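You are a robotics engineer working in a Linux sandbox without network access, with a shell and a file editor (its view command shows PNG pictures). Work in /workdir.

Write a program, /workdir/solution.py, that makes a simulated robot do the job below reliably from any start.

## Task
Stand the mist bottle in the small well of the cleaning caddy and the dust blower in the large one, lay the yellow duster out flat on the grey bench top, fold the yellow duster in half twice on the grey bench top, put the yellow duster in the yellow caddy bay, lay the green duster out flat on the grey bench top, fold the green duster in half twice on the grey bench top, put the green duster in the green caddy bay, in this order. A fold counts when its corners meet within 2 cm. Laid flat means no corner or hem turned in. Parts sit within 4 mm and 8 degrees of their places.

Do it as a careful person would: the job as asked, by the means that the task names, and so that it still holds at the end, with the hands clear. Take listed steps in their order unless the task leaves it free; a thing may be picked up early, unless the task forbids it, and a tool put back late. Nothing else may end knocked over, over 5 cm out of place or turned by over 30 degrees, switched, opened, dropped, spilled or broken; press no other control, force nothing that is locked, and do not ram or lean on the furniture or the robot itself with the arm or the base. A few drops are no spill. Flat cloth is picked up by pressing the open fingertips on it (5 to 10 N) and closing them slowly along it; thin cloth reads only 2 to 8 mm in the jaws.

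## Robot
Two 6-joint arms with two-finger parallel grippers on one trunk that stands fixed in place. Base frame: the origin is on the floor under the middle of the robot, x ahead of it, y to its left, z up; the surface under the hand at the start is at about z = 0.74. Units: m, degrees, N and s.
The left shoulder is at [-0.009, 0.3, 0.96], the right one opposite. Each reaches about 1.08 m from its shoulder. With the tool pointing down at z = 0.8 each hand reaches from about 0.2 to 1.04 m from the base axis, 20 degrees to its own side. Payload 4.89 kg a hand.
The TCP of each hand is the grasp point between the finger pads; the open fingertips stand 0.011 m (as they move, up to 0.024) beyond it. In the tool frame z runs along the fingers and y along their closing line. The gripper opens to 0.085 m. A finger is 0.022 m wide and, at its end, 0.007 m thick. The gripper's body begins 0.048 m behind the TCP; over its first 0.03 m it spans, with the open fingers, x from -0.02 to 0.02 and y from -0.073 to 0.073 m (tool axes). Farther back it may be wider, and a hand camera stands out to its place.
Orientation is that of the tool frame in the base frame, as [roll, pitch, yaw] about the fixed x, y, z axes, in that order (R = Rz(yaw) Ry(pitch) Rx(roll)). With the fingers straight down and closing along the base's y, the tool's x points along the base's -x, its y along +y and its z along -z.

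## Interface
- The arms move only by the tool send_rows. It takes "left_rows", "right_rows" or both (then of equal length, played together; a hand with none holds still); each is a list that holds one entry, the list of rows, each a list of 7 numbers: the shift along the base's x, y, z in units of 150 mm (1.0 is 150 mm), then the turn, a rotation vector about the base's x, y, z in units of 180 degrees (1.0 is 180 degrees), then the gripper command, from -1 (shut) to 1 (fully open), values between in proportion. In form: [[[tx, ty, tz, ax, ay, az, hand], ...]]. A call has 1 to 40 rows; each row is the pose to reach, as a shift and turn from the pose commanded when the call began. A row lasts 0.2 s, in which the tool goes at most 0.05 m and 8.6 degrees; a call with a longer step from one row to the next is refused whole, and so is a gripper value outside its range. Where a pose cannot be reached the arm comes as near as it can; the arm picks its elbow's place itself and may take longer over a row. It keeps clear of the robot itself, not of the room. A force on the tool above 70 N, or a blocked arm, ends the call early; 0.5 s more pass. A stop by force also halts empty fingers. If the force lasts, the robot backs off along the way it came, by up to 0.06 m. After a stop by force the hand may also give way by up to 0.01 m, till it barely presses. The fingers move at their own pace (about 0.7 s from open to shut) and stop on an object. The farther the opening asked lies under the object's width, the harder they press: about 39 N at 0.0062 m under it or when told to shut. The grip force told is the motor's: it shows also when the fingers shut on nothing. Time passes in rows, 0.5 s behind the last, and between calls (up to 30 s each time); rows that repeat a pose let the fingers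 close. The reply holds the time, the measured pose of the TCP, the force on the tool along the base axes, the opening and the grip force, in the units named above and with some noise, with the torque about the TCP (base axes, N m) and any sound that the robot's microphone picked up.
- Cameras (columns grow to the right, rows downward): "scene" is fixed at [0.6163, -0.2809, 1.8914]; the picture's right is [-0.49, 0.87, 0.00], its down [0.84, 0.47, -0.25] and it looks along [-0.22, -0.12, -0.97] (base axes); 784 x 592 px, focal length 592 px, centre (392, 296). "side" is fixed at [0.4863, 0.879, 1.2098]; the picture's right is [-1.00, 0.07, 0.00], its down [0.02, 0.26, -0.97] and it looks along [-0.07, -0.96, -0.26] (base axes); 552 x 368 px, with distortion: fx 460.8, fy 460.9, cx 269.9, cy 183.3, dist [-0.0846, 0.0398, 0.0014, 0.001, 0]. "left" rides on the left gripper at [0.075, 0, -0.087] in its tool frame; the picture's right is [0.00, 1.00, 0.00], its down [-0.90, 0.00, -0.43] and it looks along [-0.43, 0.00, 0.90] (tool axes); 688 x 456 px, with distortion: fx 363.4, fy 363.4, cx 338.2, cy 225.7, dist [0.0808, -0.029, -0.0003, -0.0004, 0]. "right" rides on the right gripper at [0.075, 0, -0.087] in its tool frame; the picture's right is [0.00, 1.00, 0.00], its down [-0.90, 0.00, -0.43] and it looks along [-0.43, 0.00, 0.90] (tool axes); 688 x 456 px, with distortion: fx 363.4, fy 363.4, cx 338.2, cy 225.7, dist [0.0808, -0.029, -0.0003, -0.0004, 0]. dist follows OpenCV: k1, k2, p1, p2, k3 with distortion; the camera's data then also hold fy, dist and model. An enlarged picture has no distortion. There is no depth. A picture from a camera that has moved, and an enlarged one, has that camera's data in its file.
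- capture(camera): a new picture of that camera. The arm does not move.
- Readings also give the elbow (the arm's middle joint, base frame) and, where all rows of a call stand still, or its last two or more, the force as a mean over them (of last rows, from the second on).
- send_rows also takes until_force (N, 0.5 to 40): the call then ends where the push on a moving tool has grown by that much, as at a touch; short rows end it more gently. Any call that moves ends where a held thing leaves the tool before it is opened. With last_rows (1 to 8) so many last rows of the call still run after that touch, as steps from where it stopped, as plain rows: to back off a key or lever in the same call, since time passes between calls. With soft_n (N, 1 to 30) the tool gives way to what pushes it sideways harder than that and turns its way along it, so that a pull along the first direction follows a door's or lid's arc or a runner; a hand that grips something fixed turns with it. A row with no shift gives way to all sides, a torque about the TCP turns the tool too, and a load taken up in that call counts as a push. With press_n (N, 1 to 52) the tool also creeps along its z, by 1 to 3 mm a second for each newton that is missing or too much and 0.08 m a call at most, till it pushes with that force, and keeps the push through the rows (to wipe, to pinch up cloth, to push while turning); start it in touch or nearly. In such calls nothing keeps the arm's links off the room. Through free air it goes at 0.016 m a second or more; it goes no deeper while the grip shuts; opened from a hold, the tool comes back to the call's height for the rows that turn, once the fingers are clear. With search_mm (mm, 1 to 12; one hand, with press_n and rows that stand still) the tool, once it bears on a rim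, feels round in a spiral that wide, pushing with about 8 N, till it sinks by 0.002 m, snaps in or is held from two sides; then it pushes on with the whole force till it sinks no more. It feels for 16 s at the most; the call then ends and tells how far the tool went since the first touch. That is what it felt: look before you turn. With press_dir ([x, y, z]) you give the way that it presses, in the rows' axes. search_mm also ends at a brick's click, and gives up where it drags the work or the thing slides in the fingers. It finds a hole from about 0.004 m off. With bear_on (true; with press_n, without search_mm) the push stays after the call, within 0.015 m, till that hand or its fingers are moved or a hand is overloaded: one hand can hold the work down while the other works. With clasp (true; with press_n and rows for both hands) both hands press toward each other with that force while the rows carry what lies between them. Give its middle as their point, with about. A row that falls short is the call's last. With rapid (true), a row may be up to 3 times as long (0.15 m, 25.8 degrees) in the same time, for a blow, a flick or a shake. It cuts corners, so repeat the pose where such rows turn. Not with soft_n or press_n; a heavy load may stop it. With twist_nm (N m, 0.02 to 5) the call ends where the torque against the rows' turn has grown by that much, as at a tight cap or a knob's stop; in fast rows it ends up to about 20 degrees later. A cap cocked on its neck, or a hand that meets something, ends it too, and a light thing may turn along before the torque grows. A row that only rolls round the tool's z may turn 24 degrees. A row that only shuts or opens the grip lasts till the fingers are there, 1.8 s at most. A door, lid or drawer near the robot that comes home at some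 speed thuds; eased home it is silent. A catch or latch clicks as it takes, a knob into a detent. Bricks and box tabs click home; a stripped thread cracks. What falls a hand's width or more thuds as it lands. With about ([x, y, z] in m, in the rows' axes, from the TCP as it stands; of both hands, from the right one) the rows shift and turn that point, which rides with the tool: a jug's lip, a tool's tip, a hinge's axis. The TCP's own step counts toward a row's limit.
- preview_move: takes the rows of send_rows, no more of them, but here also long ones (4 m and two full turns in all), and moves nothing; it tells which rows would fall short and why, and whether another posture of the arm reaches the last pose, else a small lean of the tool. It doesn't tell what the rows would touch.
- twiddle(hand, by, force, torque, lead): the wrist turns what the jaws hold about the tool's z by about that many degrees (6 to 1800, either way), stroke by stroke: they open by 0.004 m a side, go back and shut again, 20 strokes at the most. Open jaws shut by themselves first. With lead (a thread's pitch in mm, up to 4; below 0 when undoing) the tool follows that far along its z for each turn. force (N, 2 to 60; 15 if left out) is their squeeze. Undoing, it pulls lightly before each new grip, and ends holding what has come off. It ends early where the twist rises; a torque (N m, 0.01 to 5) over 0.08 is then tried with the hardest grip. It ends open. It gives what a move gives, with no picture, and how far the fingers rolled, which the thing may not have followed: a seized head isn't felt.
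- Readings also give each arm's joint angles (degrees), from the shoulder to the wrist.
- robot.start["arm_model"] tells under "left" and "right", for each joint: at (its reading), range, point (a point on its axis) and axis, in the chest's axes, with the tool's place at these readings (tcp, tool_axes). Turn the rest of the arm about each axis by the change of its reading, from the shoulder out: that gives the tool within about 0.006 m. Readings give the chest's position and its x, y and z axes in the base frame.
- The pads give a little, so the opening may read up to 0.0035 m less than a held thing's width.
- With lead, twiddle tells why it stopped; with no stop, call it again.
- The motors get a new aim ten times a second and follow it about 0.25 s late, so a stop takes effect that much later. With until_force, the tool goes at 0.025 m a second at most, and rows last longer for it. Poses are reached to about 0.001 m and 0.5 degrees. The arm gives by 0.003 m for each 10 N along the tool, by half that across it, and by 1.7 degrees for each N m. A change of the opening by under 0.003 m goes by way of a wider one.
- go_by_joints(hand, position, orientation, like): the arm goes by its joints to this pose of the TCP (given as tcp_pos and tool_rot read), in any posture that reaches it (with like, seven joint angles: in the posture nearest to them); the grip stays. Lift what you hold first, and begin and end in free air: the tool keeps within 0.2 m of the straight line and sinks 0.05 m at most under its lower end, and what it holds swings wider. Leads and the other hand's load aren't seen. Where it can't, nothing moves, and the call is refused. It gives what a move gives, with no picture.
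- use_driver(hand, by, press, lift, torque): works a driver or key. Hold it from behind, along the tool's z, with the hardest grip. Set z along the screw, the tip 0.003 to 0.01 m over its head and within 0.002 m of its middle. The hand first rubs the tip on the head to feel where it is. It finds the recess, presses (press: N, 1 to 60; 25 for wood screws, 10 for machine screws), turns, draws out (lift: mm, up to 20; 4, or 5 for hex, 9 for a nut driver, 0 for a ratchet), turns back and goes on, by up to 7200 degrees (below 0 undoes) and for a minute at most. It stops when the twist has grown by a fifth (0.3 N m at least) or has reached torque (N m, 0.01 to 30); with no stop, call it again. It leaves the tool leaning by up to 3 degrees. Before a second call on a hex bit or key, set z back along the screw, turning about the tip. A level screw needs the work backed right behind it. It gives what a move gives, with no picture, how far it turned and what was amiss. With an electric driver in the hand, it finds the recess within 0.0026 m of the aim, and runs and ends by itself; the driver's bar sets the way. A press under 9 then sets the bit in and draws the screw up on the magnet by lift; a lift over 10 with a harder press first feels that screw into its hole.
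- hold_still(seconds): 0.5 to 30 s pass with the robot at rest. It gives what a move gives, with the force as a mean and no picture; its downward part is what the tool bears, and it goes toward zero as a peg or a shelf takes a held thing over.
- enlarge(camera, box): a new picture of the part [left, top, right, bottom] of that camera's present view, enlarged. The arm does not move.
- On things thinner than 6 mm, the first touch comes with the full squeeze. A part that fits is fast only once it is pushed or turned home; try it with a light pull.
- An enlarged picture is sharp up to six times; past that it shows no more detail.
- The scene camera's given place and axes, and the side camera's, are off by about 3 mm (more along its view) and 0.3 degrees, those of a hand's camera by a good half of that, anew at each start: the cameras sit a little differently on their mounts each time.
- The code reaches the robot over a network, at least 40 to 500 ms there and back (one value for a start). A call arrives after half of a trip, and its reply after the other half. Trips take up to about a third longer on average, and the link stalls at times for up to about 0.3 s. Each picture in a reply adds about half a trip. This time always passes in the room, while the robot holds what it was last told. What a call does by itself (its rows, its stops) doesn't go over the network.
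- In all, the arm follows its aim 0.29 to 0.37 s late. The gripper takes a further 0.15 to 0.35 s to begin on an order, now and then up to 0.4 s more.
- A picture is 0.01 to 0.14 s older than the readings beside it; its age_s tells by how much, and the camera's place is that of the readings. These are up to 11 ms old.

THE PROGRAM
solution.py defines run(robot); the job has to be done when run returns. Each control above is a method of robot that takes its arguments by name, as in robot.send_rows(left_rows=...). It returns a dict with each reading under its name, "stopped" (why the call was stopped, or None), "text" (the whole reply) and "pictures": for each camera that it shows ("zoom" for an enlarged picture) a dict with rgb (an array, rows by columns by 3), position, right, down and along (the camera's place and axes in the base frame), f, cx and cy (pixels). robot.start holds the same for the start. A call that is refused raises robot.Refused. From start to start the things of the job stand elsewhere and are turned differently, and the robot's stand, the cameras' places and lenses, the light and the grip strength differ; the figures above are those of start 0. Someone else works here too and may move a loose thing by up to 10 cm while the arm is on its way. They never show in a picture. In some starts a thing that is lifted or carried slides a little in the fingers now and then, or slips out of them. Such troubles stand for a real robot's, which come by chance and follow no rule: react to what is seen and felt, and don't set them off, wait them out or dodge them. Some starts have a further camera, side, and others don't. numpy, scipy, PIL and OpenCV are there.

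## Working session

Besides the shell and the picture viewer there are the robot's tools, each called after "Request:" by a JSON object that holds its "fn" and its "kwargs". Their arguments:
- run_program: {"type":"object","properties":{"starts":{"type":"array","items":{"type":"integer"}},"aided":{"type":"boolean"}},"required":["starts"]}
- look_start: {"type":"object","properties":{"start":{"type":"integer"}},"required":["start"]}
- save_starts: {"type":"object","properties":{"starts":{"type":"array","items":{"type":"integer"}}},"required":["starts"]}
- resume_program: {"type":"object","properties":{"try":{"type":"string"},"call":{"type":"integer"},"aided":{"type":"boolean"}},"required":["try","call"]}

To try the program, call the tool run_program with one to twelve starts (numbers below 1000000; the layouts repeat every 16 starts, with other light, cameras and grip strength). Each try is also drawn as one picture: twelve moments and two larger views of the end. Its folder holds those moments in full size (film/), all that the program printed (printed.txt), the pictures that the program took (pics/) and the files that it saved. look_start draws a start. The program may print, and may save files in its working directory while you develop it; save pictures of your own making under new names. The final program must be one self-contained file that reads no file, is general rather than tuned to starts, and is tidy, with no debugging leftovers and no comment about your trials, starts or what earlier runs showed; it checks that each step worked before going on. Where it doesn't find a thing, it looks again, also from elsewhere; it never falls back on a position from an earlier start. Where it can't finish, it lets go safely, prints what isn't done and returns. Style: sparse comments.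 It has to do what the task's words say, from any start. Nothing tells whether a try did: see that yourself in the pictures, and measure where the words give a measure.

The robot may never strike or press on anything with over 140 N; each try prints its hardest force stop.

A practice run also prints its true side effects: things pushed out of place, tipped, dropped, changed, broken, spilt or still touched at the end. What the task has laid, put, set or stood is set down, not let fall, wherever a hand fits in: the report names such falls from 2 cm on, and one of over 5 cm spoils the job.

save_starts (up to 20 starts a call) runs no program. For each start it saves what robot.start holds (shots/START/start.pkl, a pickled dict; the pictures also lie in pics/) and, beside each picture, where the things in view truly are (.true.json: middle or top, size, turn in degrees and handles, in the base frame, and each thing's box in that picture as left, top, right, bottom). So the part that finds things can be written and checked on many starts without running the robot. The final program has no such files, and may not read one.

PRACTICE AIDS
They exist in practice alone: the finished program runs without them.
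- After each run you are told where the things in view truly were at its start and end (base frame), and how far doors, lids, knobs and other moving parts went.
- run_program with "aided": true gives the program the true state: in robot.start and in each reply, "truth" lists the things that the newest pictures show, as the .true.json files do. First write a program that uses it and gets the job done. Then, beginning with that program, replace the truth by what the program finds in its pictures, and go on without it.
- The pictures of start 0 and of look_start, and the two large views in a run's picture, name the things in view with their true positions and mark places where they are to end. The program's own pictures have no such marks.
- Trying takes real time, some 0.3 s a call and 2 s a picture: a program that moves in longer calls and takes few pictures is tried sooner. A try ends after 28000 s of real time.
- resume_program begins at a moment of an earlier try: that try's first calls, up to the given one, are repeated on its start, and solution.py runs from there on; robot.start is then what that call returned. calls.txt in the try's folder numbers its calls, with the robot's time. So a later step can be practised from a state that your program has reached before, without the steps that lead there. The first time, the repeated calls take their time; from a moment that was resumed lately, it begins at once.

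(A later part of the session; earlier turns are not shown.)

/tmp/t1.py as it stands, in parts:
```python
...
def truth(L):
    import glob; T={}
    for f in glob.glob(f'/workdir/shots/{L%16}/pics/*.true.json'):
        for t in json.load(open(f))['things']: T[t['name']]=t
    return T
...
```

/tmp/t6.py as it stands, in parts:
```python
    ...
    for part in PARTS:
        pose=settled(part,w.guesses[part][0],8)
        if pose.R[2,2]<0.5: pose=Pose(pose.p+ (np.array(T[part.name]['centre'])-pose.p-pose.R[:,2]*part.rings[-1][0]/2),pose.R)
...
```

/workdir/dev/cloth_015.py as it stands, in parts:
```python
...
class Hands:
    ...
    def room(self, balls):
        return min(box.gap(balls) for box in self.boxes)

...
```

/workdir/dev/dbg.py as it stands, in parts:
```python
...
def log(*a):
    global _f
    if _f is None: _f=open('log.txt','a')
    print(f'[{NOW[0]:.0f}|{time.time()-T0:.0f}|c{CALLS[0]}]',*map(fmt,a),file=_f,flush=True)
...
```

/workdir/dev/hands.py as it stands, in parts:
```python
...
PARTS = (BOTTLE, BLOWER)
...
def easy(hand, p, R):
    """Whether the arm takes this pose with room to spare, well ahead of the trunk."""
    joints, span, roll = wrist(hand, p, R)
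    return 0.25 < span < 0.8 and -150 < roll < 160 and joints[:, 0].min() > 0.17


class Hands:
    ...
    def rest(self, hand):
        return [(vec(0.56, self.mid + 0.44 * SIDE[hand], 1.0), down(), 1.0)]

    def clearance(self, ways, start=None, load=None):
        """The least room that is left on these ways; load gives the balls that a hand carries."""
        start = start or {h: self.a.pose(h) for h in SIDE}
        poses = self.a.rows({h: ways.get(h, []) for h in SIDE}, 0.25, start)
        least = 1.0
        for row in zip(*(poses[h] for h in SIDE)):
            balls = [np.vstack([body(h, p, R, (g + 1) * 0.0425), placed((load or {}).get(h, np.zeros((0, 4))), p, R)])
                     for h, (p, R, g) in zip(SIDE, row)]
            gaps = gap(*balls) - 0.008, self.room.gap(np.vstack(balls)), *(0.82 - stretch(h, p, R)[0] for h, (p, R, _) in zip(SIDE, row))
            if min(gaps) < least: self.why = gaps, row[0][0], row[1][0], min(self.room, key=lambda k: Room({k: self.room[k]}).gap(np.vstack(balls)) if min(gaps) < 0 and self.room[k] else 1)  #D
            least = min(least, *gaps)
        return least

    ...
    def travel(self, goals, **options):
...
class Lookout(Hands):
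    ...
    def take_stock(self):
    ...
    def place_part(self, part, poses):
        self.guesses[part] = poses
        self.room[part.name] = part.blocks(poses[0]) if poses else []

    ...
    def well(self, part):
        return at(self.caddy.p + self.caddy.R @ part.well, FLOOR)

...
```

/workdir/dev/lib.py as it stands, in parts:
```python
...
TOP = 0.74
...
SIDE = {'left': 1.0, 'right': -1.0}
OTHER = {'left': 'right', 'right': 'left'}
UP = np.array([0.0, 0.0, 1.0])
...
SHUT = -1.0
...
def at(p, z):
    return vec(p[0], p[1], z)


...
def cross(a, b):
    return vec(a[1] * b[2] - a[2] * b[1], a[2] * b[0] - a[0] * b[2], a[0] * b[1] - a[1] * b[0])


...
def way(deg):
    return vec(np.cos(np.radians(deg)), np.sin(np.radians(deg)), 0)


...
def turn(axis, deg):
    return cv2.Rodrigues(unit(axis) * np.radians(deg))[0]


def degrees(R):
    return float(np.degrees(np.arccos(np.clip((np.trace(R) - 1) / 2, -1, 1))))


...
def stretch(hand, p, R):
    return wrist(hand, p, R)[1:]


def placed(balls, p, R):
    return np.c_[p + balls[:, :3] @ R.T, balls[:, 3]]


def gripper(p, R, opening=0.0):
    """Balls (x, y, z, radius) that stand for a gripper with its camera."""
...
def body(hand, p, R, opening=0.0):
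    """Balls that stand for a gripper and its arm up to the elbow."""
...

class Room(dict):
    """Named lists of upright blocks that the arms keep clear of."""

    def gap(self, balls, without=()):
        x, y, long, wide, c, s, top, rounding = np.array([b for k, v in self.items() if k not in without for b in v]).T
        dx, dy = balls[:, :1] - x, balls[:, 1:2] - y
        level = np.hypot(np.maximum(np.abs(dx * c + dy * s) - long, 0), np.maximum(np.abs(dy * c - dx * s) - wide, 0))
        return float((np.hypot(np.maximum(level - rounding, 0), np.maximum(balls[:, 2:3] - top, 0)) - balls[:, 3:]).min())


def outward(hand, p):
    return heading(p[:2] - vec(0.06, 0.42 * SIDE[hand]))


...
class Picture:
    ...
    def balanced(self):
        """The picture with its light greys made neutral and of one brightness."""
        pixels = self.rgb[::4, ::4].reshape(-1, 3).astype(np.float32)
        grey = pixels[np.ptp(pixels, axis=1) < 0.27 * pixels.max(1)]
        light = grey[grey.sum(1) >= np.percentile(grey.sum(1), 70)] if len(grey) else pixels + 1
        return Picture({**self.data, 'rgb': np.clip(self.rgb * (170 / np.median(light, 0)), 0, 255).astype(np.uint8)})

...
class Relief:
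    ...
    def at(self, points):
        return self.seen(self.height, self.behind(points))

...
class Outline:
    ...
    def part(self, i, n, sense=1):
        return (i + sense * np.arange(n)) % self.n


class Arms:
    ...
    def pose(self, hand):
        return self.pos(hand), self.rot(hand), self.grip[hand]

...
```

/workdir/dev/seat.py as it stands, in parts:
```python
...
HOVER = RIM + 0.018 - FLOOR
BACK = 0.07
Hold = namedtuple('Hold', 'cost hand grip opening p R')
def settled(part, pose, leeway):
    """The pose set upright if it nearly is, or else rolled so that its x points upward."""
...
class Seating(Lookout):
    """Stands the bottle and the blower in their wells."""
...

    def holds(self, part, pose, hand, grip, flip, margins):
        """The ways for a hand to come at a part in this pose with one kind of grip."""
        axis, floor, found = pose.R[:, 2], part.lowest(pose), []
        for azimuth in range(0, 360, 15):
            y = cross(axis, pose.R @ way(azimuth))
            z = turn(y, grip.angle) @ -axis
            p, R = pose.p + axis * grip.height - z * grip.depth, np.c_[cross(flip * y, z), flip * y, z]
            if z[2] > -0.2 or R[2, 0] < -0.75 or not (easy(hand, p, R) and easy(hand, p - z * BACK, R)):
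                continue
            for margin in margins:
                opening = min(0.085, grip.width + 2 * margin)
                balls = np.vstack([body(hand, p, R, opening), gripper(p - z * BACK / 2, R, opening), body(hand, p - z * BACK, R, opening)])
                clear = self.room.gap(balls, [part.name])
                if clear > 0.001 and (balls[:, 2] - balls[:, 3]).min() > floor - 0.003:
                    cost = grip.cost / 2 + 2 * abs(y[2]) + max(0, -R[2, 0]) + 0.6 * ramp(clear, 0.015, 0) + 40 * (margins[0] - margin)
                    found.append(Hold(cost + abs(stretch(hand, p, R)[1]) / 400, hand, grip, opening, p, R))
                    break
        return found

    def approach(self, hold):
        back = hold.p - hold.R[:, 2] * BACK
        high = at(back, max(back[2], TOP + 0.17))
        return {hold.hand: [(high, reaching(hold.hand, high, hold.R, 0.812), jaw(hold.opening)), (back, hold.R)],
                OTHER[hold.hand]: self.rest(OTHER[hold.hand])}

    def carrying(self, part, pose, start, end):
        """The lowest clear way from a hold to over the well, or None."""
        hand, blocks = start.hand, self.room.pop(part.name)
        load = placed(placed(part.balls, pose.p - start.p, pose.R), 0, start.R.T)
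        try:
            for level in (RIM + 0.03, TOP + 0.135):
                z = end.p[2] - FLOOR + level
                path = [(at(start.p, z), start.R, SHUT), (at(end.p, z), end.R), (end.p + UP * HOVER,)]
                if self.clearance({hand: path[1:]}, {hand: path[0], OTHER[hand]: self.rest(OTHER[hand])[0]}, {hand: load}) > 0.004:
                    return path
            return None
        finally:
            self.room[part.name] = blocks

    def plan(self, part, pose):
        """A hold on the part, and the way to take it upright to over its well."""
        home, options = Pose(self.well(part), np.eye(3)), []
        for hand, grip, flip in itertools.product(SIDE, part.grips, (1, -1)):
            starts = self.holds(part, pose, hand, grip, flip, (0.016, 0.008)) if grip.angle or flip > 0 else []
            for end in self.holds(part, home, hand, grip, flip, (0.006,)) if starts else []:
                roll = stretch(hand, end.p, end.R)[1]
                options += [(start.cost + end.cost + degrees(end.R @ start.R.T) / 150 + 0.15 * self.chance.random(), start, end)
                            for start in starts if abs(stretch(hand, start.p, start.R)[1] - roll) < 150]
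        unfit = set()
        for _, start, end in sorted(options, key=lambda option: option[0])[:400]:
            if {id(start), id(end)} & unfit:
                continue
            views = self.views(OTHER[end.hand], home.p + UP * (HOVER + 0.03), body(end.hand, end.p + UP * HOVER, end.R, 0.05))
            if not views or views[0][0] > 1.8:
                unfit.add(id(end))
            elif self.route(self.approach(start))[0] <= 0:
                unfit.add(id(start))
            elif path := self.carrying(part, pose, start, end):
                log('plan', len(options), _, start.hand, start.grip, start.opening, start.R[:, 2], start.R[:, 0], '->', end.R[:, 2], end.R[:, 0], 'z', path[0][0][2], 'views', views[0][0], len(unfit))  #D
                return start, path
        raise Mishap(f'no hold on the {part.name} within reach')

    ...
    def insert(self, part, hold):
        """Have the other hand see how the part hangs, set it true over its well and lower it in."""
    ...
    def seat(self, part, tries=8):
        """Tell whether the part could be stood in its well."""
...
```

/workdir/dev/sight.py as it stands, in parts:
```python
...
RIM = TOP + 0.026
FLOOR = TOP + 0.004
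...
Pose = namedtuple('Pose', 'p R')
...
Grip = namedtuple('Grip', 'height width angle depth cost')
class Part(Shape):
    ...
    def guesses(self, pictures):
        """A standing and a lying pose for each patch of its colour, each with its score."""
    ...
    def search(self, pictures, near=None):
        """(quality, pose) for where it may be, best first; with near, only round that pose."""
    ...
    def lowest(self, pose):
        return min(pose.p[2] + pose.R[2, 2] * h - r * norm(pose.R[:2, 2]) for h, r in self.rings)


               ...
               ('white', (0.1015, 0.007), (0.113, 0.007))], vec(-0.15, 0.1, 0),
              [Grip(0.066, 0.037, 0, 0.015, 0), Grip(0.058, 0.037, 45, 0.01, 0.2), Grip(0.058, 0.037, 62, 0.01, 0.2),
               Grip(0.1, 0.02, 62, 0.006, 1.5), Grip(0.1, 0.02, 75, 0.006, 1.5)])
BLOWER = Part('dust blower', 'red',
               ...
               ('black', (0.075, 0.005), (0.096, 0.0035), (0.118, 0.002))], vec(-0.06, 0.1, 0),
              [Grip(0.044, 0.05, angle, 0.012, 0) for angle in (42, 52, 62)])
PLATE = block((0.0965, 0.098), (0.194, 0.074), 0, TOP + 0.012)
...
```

View /tmp/m.png

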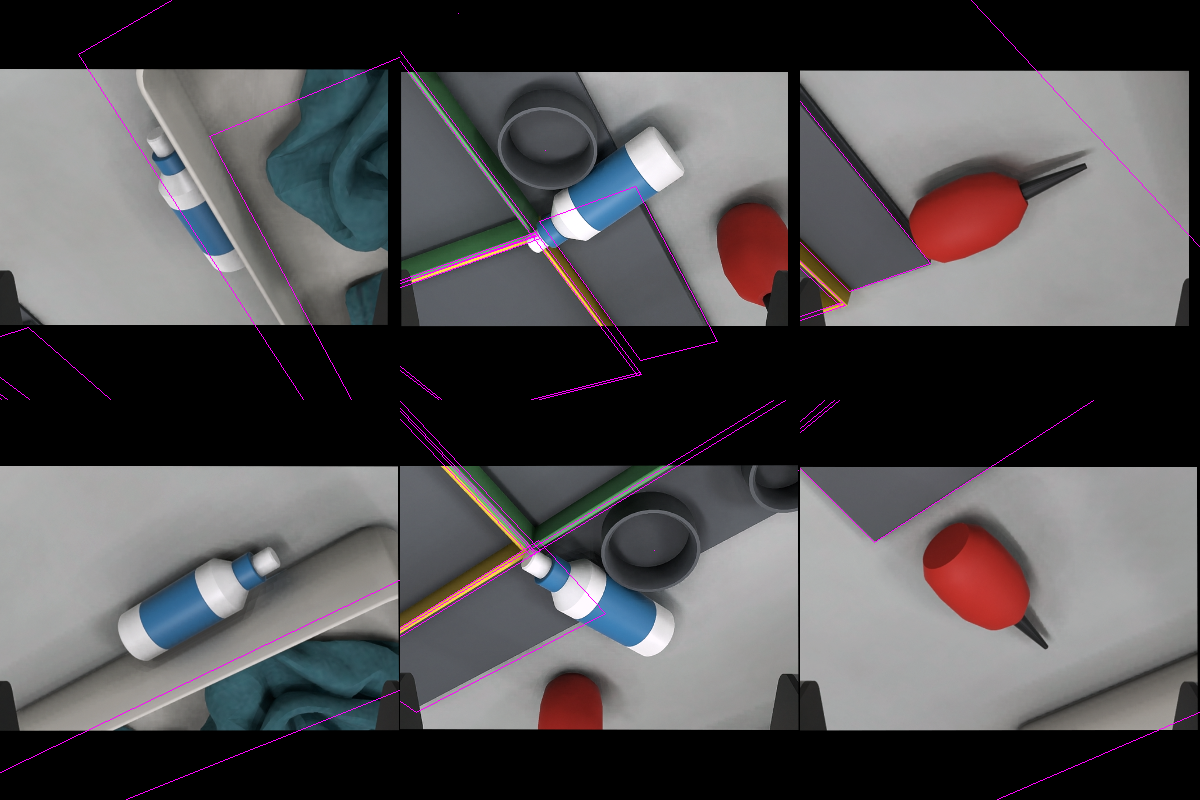

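```bash
cd /workdir; python3 - <<'E'
s=open('dev/lib.py').read()
a=s.index('    def gap(self, balls, without=()):'); b=s.index('def outward')
s=s[:a]+'''    def gaps(self, balls, without=()):
        x, y, long, wide, c, s, top, rounding = np.array([b for k, v in self.items() if k not in without for b in v]).T
        dx, dy = balls[:, :1] - x, balls[:, 1:2] - y
        level = outside(np.abs(dx * c + dy * s) - long, np.abs(dy * c - dx * s) - wide) - rounding
        return outside(level, balls[:, 2:3] - top).min(1) - balls[:, 3]

    def gap(self, balls):
        return float(self.gaps(balls).min())


'''+s[b:]
s=s.replace('''class Room(dict):''','''def outside(a, b):
    """The signed distance from a corner, given those from its two faces."""
    return np.hypot(np.maximum(a, 0), np.maximum(b, 0)) + np.minimum(np.maximum(a, b), 0)


class Room(dict):''')
open('dev/lib.py','w').write(s)
s=open('dev/sight.py').read()
s=s.replace("Grip(0.1, 0.02, 62, 0.006, 1.5), Grip(0.1, 0.02, 75, 0.006, 1.5)])","Grip(0.102, 0.02, 62, 0.013, 0.8), Grip(0.102, 0.02, 75, 0.016, 0.8)])")
s=s.replace("[Grip(0.044, 0.05, angle, 0.012, 0) for angle in (42, 52, 62)])","[Grip(0.044, 0.05, angle, 0.012, 0) for angle in (42, 52, 62, 70)] + [Grip(0.09, 0.009, 75, 0.014, 2)])")
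s=s.replace("Grip(0.058, 0.037, 45, 0.01, 0.2), Grip(0.058, 0.037, 62, 0.01, 0.2)","Grip(0.058, 0.037, 45, 0.01, 0.1), Grip(0.058, 0.037, 62, 0.01, 0.1)")
open('dev/sight.py','w').write(s)
s=open('dev/seat.py').read()
a=s.index('    def holds('); b=s.index('    def approach(')
s=s[:a]+'''    def holds(self, part, pose, hand, grip, flip, margins, slack=0.0):
        """The ways for a hand to come at a part in this pose with one kind of grip, going this far into the room's margins."""
        axis, floor, found = pose.R[:, 2], part.lowest(pose), []
        for azimuth in range(0, 360, 15 if axis[2] > 0.5 else 10):
            y = cross(axis, pose.R @ way(azimuth))
            z = turn(y, grip.angle) @ -axis
            p, R = pose.p + axis * grip.height - z * grip.depth, np.c_[cross(flip * y, z), flip * y, z]
            if z[2] > -0.2 or not (easy(hand, p, R) and easy(hand, p - z * BACK, R)):
                continue
            options = []
            for margin in margins:
                opening = min(0.085, grip.width + 2 * margin)
                balls = np.vstack([body(hand, p, R, opening), gripper(p - z * BACK / 2, R, opening), body(hand, p - z * BACK, R, opening)])
                fingertip = balls[:, 3] < 0.013
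                gaps = self.room.gaps(balls, [part.name]) + slack
                if (gaps > np.where(fingertip, -0.008, 0.002)).all() and (balls[:, 2] - balls[:, 3] > np.where(fingertip, floor - 0.003, TOP + 0.01)).all():
                    cost = (grip.cost + abs(y[2]) + max(0, -R[2, 0]) + abs(stretch(hand, p, R)[1]) / 400
                            + 30 * np.maximum(0, 0.012 - gaps).sum() + 40 * (margins[0] - margin))
                    options.append(Hold(cost, hand, grip, opening, p, R))
                    if gaps.min() > 0.012:
                        break
            found += sorted(options, key=lambda hold: hold.cost)[:1]
        return found

'''+s[b:]
a=s.index('    def carrying('); b=s.index('        unfit = set()')
s=s[:a]+'''    def carrying(self, part, pose, start, end):
        """The lowest clear way from a hold to over the well, or None."""
        hand, axis = start.hand, pose.R[:, 2]
        load = placed(placed(part.balls, pose.p - start.p, pose.R), 0, start.R.T)
        aside = cross(cross(axis, -start.R[:, 2]), axis) * (1 - axis[2]) * 0.04
        for level in (RIM + 0.03, TOP + 0.135):
            z = end.p[2] - FLOOR + level
            path = [(at(start.p + aside, z), start.R, SHUT), (at(end.p, z), end.R), (end.p + UP * HOVER,)]
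            if self.clearance({hand: path[1:]}, {hand: path[0], OTHER[hand]: self.rest(OTHER[hand])[0]}, {hand: load}, [part.name]) > 0.004:
                return path
        return None

    def plan(self, part, pose):
        """A hold on the part, and the way to take it upright to over its well."""
        home, options = Pose(self.well(part), np.eye(3)), []
        slack = np.clip(-self.room.gaps(placed(part.balls, *pose), [part.name]).min(), 0, 0.016)
        for hand, grip, flip in itertools.product(SIDE, part.grips, (1, -1)):
            starts = self.holds(part, pose, hand, grip, flip, (0.016, 0.008, 0.005), slack) if grip.angle or flip > 0 else []
            for end in self.holds(part, home, hand, grip, flip, (0.006,)) if starts else []:
                roll = stretch(hand, end.p, end.R)[1]
                options += [(start.cost + end.cost + degrees(end.R @ start.R.T) / 150 + 0.15 * self.chance.random(), start, end)
                            for start in starts if abs(stretch(hand, start.p, start.R)[1] - roll) < 150]
        log('slack', slack, len(options), [(o[0], o[1].hand, o[1].grip[::2]) for o in sorted(options, key=lambda option: option[0])[:3]])  #D
'''+s[b:]
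open('dev/seat.py','w').write(s)
s=open('dev/hands.py').read()
s=s.replace("def clearance(self, ways, start=None, load=None):","def clearance(self, ways, start=None, load=None, without=()):")
s=s.replace("self.room.gap(np.vstack(balls)), *(0.82","self.room.gaps(np.vstack(balls), without).min(), *(0.82")
open('dev/hands.py','w').write(s)
E
sed -i 's/^        pose=settled(part,w.guesses\[part\]\[0\],8)/        pose=settled(part,w.guesses[part][0],8)\n        if pose.R[2,2]<0.5: pose=settled(part,part.search([Picture(pickle.load(open(f"\/workdir\/runs\/016_start{s}\/{part.name[5:7]}{k}.pkl","rb"))[0]).balanced() for k in (0,1)],pose)[0][1],6)/; /if pose.R\[2,2\]<0.5: pose=Pose/d' /tmp/t6.py; python3 /tmp/t6.py 3 12 15
```

```text
3 heaps ['[0.008,-0.011]', '[-0.012,0.001]'] mid -0.049 near 0.034
   views ['0.3572', '0.3544'] 0.15
    slack 0.01039 19 ((5.164 right (0.102 75 0.8)) (5.182 left (0.102 75 0.8)) (5.192 left (0.102 75 0.8)))
    plan 19 5.164 right (0.102 0.02 75 0.016 0.8) 0.03 [0.239,0.624,-0.744] [-0.971,0.152,-0.184] -> [-0.683,0.683,-0.259] [-0.183,0.183,0.966] z 0.9021 views 0.5604 0
   t 0.6
   views ['0.6764', '0.3059'] 0.1
    slack 0 1045 ((0.1327 right (0.044 42 0)) (0.1907 right (0.044 42 0)) (0.1909 right (0.044 42 0)))
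    plan 1045 0.1327 right (0.044 0.05 42 0.012 0) 0.082 [-0.646,0.173,-0.743] [-0.718,0.192,0.669] -> [-0.646,0.173,-0.743] [-0.718,0.192,0.669] z 0.8489 views 0.3828 0
   t 0.9
12 heaps ['[0.003,0.001]', '[0.004,-0.001]'] mid 0.0 near 0.033
   views ['0.3572', '0.3026'] 0.14
    slack 0.001427 336 ((3.134 right (0.058 62 0.1)) (3.147 right (0.058 62 0.1)) (3.204 right (0.058 62 0.1)))
    plan 336 3.517 left (0.058 0.037 62 0.01 0.1) 0.069 [-0.229,0.302,-0.925] [0.137,-0.931,-0.338] -> [-0.624,-0.624,-0.469] [-0.332,-0.332,0.883] z 0.8587 views 1.455 10
   t 1.3
   views ['0.3312', '0.3401'] 0.16
    slack 0 1332 ((0.09398 left (0.044 42 0)) (0.1438 left (0.044 52 0)) (0.1529 left (0.044 42 0)))
    plan 1332 0.09398 left (0.044 0.05 42 0.012 0) 0.082 [-0.646,0.173,-0.743] [-0.718,0.192,0.669] -> [-0.646,0.173,-0.743] [-0.718,0.192,0.669] z 0.8489 views 0.6827 0
   t 1.4
15 heaps ['[0.013,-0.019]', '[0.002,0.001]'] mid 0.0 near 0.034
   views ['0.2499', '0.4114'] 0.18
    slack 0 2064 ((0.1098 left (0.066 0 0)) (0.1319 right (0.066 0 0)) (0.1421 left (0.066 0 0)))
    plan 2064 0.1098 left (0.066 0.037 0 0.015 0) 0.069 [0.,0.,-1.] [-0.707,0.707,0.] -> [0.,0.,-1.] [-0.707,0.707,0.] z 0.877 views 0.9855 0
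   t 1.3
   views ['0.3172', '0.3678'] 0.23
    slack 0 0 ()
   MISHAP no hold on the dust blower within reach
   t 1.1
```

```bash
cd /workdir; python3 - <<'E'
s=open('dev/seat.py').read()
s=s.replace('''                balls = np.vstack([body(hand, p, R, opening), gripper(p - z * BACK / 2, R, opening), body(hand, p - z * BACK, R, opening)])
''','''                balls = np.vstack([body(hand, p, R, opening), gripper(p, R, grip.width), gripper(p - z * BACK / 2, R, opening),
                                   body(hand, p - z * BACK, R, opening)])
''')
open('dev/seat.py','w').write(s)
E
cat > /tmp/t7.py <<'E'
exec(open('/tmp/t6.py').read().split('for s in map')[0])
for s,part in ((15,BLOWER),(12,BOTTLE)):
    r=R(); r.start=pickle.load(open(f'/workdir/shots/{s}/start.pkl','rb')); T=truth(s)
    w=Seating(Arms(r)); S=[Picture(d).balanced() for d in pickle.load(open(f'/workdir/dev/data/O{s}.pkl','rb'))]
    w.overview=lambda:S; hands.log=lambda *a:0; w.take_stock()
    if part is BLOWER: w.place_part(BOTTLE,[Pose(w.well(BOTTLE),np.eye(3))])
    pose=settled(part,part.search([Picture(pickle.load(open(f"/workdir/runs/016_start{s}/{part.name[5:7]}{k}.pkl","rb"))[0]).balanced() for k in (0,1)],w.guesses[part][0])[0][1],6)
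    print(fmt(pose.p),fmt(pose.R[:,2]),part.lowest(pose))
    for hand,grip,flip in itertools.product(SIDE,part.grips,(1,-1)):
        a=w.holds(part,pose,hand,grip,flip,(0.016,0.008,0.005)); b=w.holds(part,Pose(w.well(part),np.eye(3)),hand,grip,flip,(0.006,))
        print(hand,grip[::2],flip,[(round(h.cost,1),round(stretch(hand,h.p,h.R)[1]),h.opening) for h in sorted(a,key=lambda h:h.cost)[:2]],'|',len(b),[(round(h.cost,1),round(stretch(hand,h.p,h.R)[1])) for h in sorted(b,key=lambda h:h.cost)[:2]])
E
python3 /tmp/t7.py | sed 's/np.float64//g'
```

```text
[0.638,-0.001,0.771] [0.044,0.988,-0.15] 0.74
left (0.044, 42, 0) 1 [] | 15 [((0.3), -3), ((0.3), 5)]
left (0.044, 42, 0) -1 [] | 10 [((1.1), -40), ((1.1), -60)]
left (0.044, 52, 0) 1 [] | 13 [((0.3), -3), ((0.3), 4)]
left (0.044, 52, 0) -1 [] | 6 [((1.3), -84), ((1.4), -108)]
left (0.044, 62, 0) 1 [] | 9 [((0.4), 14), ((0.4), -20)]
left (0.044, 62, 0) -1 [((0.2), 98, 0.082), ((0.4), 95, 0.082)] | 0 []
left (0.044, 70, 0) 1 [] | 5 [((0.4), -21), ((0.4), 22)]
left (0.044, 70, 0) -1 [((0.3), 100, 0.082), ((0.4), 98, 0.082)] | 0 []
left (0.09, 75, 2) 1 [] | 8 [((2.0), 8), ((2.0), 12)]
left (0.09, 75, 2) -1 [] | 3 [((3.3), -138), ((3.4), 156)]
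right (0.044, 42, 0) 1 [] | 14 [((0.2), 0), ((0.3), 8)]
right (0.044, 42, 0) -1 [] | 8 [((1.1), -78), ((1.2), -98)]
right (0.044, 52, 0) 1 [] | 14 [((0.3), 0), ((0.3), 7)]
right (0.044, 52, 0) -1 [] | 6 [((1.3), -82), ((1.4), 137)]
right (0.044, 62, 0) 1 [] | 14 [((0.3), 0), ((0.3), 5)]
right (0.044, 62, 0) -1 [((0.1), -44, 0.082), ((0.3), -41, 0.082)] | 0 []
right (0.044, 70, 0) 1 [] | 6 [((0.3), 0), ((0.3), -4)]
right (0.044, 70, 0) -1 [((0.1), -48, 0.082), ((0.3), -46, 0.082)] | 0 []
right (0.09, 75, 2) 1 [] | 15 [((2.0), 0), ((2.0), 3)]
right (0.09, 75, 2) -1 [] | 2 [((3.2), -100), ((3.3), 151)]
[0.413,0.162,0.758] [0.227,-0.965,0.132] 0.74
left (0.066, 0, 0) 1 [] | 21 [((0.0), 5), ((0.0), -10)]
left (0.066, 0, 0) -1 [] | 21 [((0.0), 5), ((0.0), -10)]
left (0.058, 45, 0.1) 1 [] | 11 [((0.1), 3), ((0.1), -5)]
left (0.058, 45, 0.1) -1 [] | 4 [((1.1), -135), ((1.2), 140)]
left (0.058, 62, 0.1) 1 [] | 12 [((0.1), 2), ((0.1), -3)]
left (0.058, 62, 0.1) -1 [] | 1 [((1.3), -141)]
left (0.102, 62, 0.8) 1 [((4.9), 140, 0.052000000000000005), ((4.9), 134, 0.052000000000000005)] | 12 [((0.8), 2), ((0.8), -3)]
left (0.102, 62, 0.8) -1 [((4.3), -40, 0.052000000000000005), ((4.4), -46, 0.052000000000000005)] | 2 [((2.0), -142), ((2.1), 154)]
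left (0.102, 75, 0.8) 1 [((4.0), 129, 0.052000000000000005), ((4.1), 135, 0.052000000000000005)] | 11 [((0.8), 1), ((0.8), -1)]
left (0.102, 75, 0.8) -1 [((3.7), -51, 0.052000000000000005), ((3.7), -45, 0.052000000000000005)] | 0 []
right (0.066, 0, 0) 1 [] | 21 [((0.0), -7), ((0.0), 8)]
right (0.066, 0, 0) -1 [] | 21 [((0.0), -7), ((0.0), 8)]
right (0.058, 45, 0.1) 1 [] | 14 [((0.1), -4), ((0.1), 4)]
right (0.058, 45, 0.1) -1 [] | 7 [((0.9), -43), ((1.0), -64)]
right (0.058, 62, 0.1) 1 [] | 13 [((0.1), -3), ((0.1), 3)]
right (0.058, 62, 0.1) -1 [] | 3 [((1.1), -64), ((1.2), -96)]
right (0.102, 62, 0.8) 1 [((4.7), -71, 0.052000000000000005), ((4.8), -71, 0.052000000000000005)] | 12 [((0.8), 3), ((0.8), 8)]
right (0.102, 62, 0.8) -1 [((4.5), 109, 0.052000000000000005), ((4.5), 109, 0.052000000000000005)] | 4 [((1.8), -65), ((1.9), -97)]
right (0.102, 75, 0.8) 1 [((3.9), -67, 0.052000000000000005), ((3.9), -67, 0.052000000000000005)] | 7 [((0.8), 11), ((0.8), -11)]
right (0.102, 75, 0.8) -1 [((3.9), 113, 0.052000000000000005), ((3.9), 113, 0.052000000000000005)] | 1 [((2.0), -114)]
```

```bash
cd /workdir; python3 - <<'E'
s=open('dev/sight.py').read()
s=s.replace("[Grip(0.044, 0.05, angle, 0.012, 0) for angle in (42, 52, 62, 70)]","[Grip(0.044, 0.05, angle, 0.012, angle / 500) for angle in (42, 50, 57, 67, 77)]")
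s=s.replace('''[Grip(0.066, 0.037, 0, 0.015, 0), Grip(0.058, 0.037, 45, 0.01, 0.1), Grip(0.058, 0.037, 62, 0.01, 0.1),
               Grip(0.102, 0.02, 62, 0.013, 0.8), Grip(0.102, 0.02, 75, 0.016, 0.8)])''','''[Grip(0.066, 0.037, 0, 0.015, 0), *(Grip(0.058, 0.037, angle, 0.01, angle / 400) for angle in (45, 58, 72)),
               Grip(0.102, 0.02, 62, 0.013, 0.8), Grip(0.102, 0.02, 75, 0.016, 0.8)])''')
open('dev/sight.py','w').write(s)
E
python3 /tmp/t6.py 3 12 15 | grep -v views\ \\[; python3 /tmp/t6.py 0 1 2 4 5 6 7 8 9 10 11 13 14 | grep -v "views \[\|slack\|  t " | cut -c1-210
```

```text
3 heaps ['[0.008,-0.011]', '[-0.012,0.001]'] mid -0.049 near 0.034
    slack 0.01039 19 ((6.221 right (0.102 75 0.8)) (6.239 left (0.102 75 0.8)) (6.249 left (0.102 75 0.8)))
    plan 19 6.221 right (0.102 0.02 75 0.016 0.8) 0.03 [0.239,0.624,-0.744] [-0.971,0.152,-0.184] -> [-0.683,0.683,-0.259] [-0.183,0.183,0.966] z 0.9021 views 0.5604 0
   t 1.1
    slack 0 1151 ((0.4853 right (0.044 42 0.084)) (0.567 right (0.044 42 0.084)) (0.5694 right (0.044 42 0.084)))
    plan 1151 0.4853 right (0.044 0.05 42 0.012 0.084) 0.082 [-0.669,0.,-0.743] [-0.743,0.,0.669] -> [-0.669,0.,-0.743] [-0.743,0.,0.669] z 0.8489 views 0.2842 0
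   t 1.3
12 heaps ['[0.003,0.001]', '[0.004,-0.001]'] mid 0.0 near 0.033
    slack 0.001427 314 ((4.848 right (0.102 75 0.8)) (4.855 right (0.102 75 0.8)) (4.973 right (0.102 75 0.8)))
    plan 314 4.989 left (0.102 0.02 75 0.016 0.8) 0.052 [-0.192,0.085,-0.978] [0.185,-0.975,-0.121] -> [-0.683,-0.683,-0.259] [-0.183,-0.183,0.966] z 0.9021 views 0.5364 2
   t 1.9
    slack 0 1553 ((0.4469 left (0.044 42 0.084)) (0.5101 left (0.044 42 0.084)) (0.5107 left (0.044 42 0.084)))
    plan 1553 0.4469 left (0.044 0.05 42 0.012 0.084) 0.082 [-0.579,0.335,-0.743] [-0.644,0.372,0.669] -> [-0.579,0.335,-0.743] [-0.644,0.372,0.669] z 0.8489 views 1.593 0
   t 1.8
15 heaps ['[0.013,-0.019]', '[0.002,0.001]'] mid 0.0 near 0.034
    slack 0 2149 ((0.1098 left (0.066 0 0)) (0.1421 left (0.066 0 0)) (0.1564 left (0.066 0 0)))
    plan 2149 0.1098 left (0.066 0.037 0 0.015 0) 0.069 [0.,0.,-1.] [-0.707,0.707,0.] -> [0.,0.,-1.] [-0.707,0.707,0.] z 0.877 views 0.9884 0
   t 1.3
    slack 0 8 ((3.052 left (0.044 57 0.114)) (3.083 right (0.044 57 0.114)) (3.132 left (0.044 57 0.114)))
    plan 8 3.083 right (0.044 0.05 57 0.012 0.114) 0.082 [0.125,-0.659,-0.742] [-0.118,-0.752,0.649] -> [0.,0.839,-0.545] [-0.,-0.545,-0.839] z 0.8465 views 0.3941 1
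   t 1.2
0 heaps ['[0.005,-0.013]', '[-0.007,0.003]'] mid 0.0 near 0.033
    plan 2231 0.09022 left (0.066 0.037 0 0.015 0) 0.069 [0.,0.,-1.] [-0.707,0.707,0.] -> [0.,0.,-1.] [-0.707,0.707,0.] z 0.877 views 0.9871 0
    plan 1442 0.4833 right (0.044 0.05 42 0.012 0.084) 0.082 [-0.579,-0.335,-0.743] [-0.644,-0.372,0.669] -> [-0.579,-0.335,-0.743] [-0.644,-0.372,0.669] z 0.8489 views 1.044 0
1 heaps ['[-0.,-0.007]', '[-0.014,0.001]'] mid 0.0 near 0.033
    plan 1706 0.06729 right (0.066 0.037 0 0.015 0) 0.069 [0.,0.,-1.] [-0.866,-0.5,-0.] -> [0.,0.,-1.] [-0.866,-0.5,-0.] z 0.877 views 0.9048 0
    plan 1548 0.5128 right (0.044 0.05 42 0.012 0.084) 0.082 [-0.669,0.,-0.743] [-0.743,0.,0.669] -> [-0.669,0.,-0.743] [-0.743,0.,0.669] z 0.8489 views 0.5243 0
2 heaps ['[0.006,-0.002]', '[0.006,-0.005]'] mid 0.0 near 0.034
    plan 1813 0.09796 left (0.066 0.037 0 0.015 0) 0.069 [0.,0.,-1.] [-0.707,0.707,0.] -> [0.,0.,-1.] [-0.707,0.707,0.] z 0.877 views 0.8068 0
    plan 1683 0.5466 left (0.044 0.05 42 0.012 0.084) 0.082 [-0.669,0.,-0.743] [-0.743,0.,0.669] -> [-0.669,0.,-0.743] [-0.743,0.,0.669] z 0.8489 views 0.6234 2
4 heaps ['[0.012,-0.018]', '[0.003,0.001]'] mid 0.0 near 0.034
    plan 1886 0.05013 left (0.066 0.037 0 0.015 0) 0.069 [0.,0.,-1.] [-0.707,0.707,0.] -> [0.,0.,-1.] [-0.707,0.707,0.] z 0.877 views 0.937 0
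    plan 1908 0.4714 right (0.044 0.05 42 0.012 0.084) 0.082 [-0.646,-0.173,-0.743] [-0.718,-0.192,0.669] -> [-0.646,-0.173,-0.743] [-0.718,-0.192,0.669] z 0.8489 views 0.6779 0
5 heaps ['[0.006,-0.007]', '[-0.004,0.009]'] mid 0.0 near 0.033
    plan 2144 0.0103 left (0.066 0.037 0 0.015 0) 0.069 [0.,0.,-1.] [-0.707,0.707,0.] -> [0.,0.,-1.] [-0.707,0.707,0.] z 0.877 views 1.006 0
    plan 1189 0.6926 right (0.044 0.05 42 0.012 0.084) 0.082 [-0.473,0.473,-0.743] [-0.525,0.525,0.669] -> [-0.473,0.473,-0.743] [-0.525,0.525,0.669] z 0.8489 views 0.3972 0
6 heaps ['[0.007,-0.014]', '[-0.002,0.001]'] mid 0.0 near 0.033
    plan 1950 0.1036 left (0.066 0.037 0 0.015 0) 0.069 [0.,0.,-1.] [-0.866,0.5,0.] -> [0.,0.,-1.] [-0.866,0.5,0.] z 0.877 views 0.5294 1
    plan 1918 0.4932 left (0.044 0.05 42 0.012 0.084) 0.082 [-0.646,0.173,-0.743] [-0.718,0.192,0.669] -> [-0.646,0.173,-0.743] [-0.718,0.192,0.669] z 0.8489 views 0.7283 0
7 heaps ['[0.007,-0.013]', '[0.,0.004]'] mid 0.0 near 0.035
    plan 2035 0.07893 left (0.066 0.037 0 0.015 0) 0.069 [0.,0.,-1.] [-0.5,0.866,0.] -> [0.,0.,-1.] [-0.5,0.866,0.] z 0.877 views 0.9666 0
    plan 1567 0.4592 right (0.044 0.05 42 0.012 0.084) 0.082 [-0.646,-0.173,-0.743] [-0.718,-0.192,0.669] -> [-0.646,-0.173,-0.743] [-0.718,-0.192,0.669] z 0.8489 views 0.6474 0
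8 heaps ['[0.001,-0.005]', '[-0.005,0.006]'] mid 0.0 near 0.033
    plan 2137 0.1033 left (0.066 0.037 0 0.015 0) 0.069 [0.,0.,-1.] [-0.707,0.707,0.] -> [0.,0.,-1.] [-0.707,0.707,0.] z 0.877 views 1.054 0
    plan 1277 0.6181 right (0.044 0.05 42 0.012 0.084) 0.082 [-0.579,0.335,-0.743] [-0.644,0.372,0.669] -> [-0.579,0.335,-0.743] [-0.644,0.372,0.669] z 0.8489 views 0.577 0
9 heaps ['[0.008,-0.004]', '[0.007,-0.004]'] mid 0.0 near 0.035
    plan 1698 0.09537 right (0.066 0.037 0 0.015 0) 0.069 [0.,0.,-1.] [-0.966,-0.259,-0.] -> [0.,0.,-1.] [-0.966,-0.259,-0.] z 0.877 views 0.8036 0
    plan 1647 0.4995 right (0.044 0.05 42 0.012 0.084) 0.082 [-0.579,-0.335,-0.743] [-0.644,-0.372,0.669] -> [-0.579,-0.335,-0.743] [-0.644,-0.372,0.669] z 0.8489 views 0.9483 0
10 heaps ['[0.007,-0.008]', '[0.002,0.002]'] mid 0.0 near 0.036
    plan 1884 0.06175 left (0.066 0.037 0 0.015 0) 0.069 [0.,0.,-1.] [-0.866,0.5,0.] -> [0.,0.,-1.] [-0.866,0.5,0.] z 0.877 views 0.5222 0
    plan 1316 0.576 left (0.044 0.05 42 0.012 0.084) 0.082 [-0.646,-0.173,-0.743] [-0.718,-0.192,0.669] -> [-0.646,-0.173,-0.743] [-0.718,-0.192,0.669] z 0.8489 views 0.6136 1
11 heaps ['[0.002,-0.006]', '[-0.008,0.008]'] mid 0.0 near 0.031
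    plan 1522 0.06902 right (0.066 0.037 0 0.015 0) 0.069 [0.,0.,-1.] [-0.866,-0.5,-0.] -> [0.,0.,-1.] [-0.866,-0.5,-0.] z 0.956 views 1.003 0
    plan 1909 0.4878 right (0.044 0.05 42 0.012 0.084) 0.082 [-0.579,-0.335,-0.743] [-0.644,-0.372,0.669] -> [-0.579,-0.335,-0.743] [-0.644,-0.372,0.669] z 0.8489 views 1.615 1
13 heaps ['[0.004,-0.005]', '[0.005,-0.007]'] mid -0.051 near 0.034
    plan 2165 0.0485 left (0.066 0.037 0 0.015 0) 0.069 [0.,0.,-1.] [-0.707,0.707,0.] -> [0.,0.,-1.] [-0.707,0.707,0.] z 0.877 views 1.199 0
    plan 1234 0.564 right (0.044 0.05 42 0.012 0.084) 0.082 [-0.579,-0.335,-0.743] [-0.644,-0.372,0.669] -> [-0.579,-0.335,-0.743] [-0.644,-0.372,0.669] z 0.8489 views 1.132 1
14 heaps ['[0.005,-0.013]', '[-0.01,0.001]'] mid -0.001 near 0.034
    plan 2045 0.01769 left (0.066 0.037 0 0.015 0) 0.069 [0.,0.,-1.] [-0.707,0.707,0.] -> [0.,0.,-1.] [-0.707,0.707,0.] z 0.877 views 0.9868 0
    plan 1446 0.4815 right (0.044 0.05 42 0.012 0.084) 0.082 [-0.646,-0.173,-0.743] [-0.718,-0.192,0.669] -> [-0.646,-0.173,-0.743] [-0.718,-0.192,0.669] z 0.8489 views 0.5853 0
```

```bash
cd /workdir; cat > solution.py <<'E'
import sys; sys.path.insert(0,'/workdir/dev')
from seat import *
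@guarded
def run(robot):
    w=Seating(Arms(robot)); w.take_stock()
    for part in PARTS: log('STEP',part.name); log('DONE',part.name,w.seat(part,3))
    w.travel({h:w.rest(h) for h in SIDE})
E
```

```text
(no output)
```

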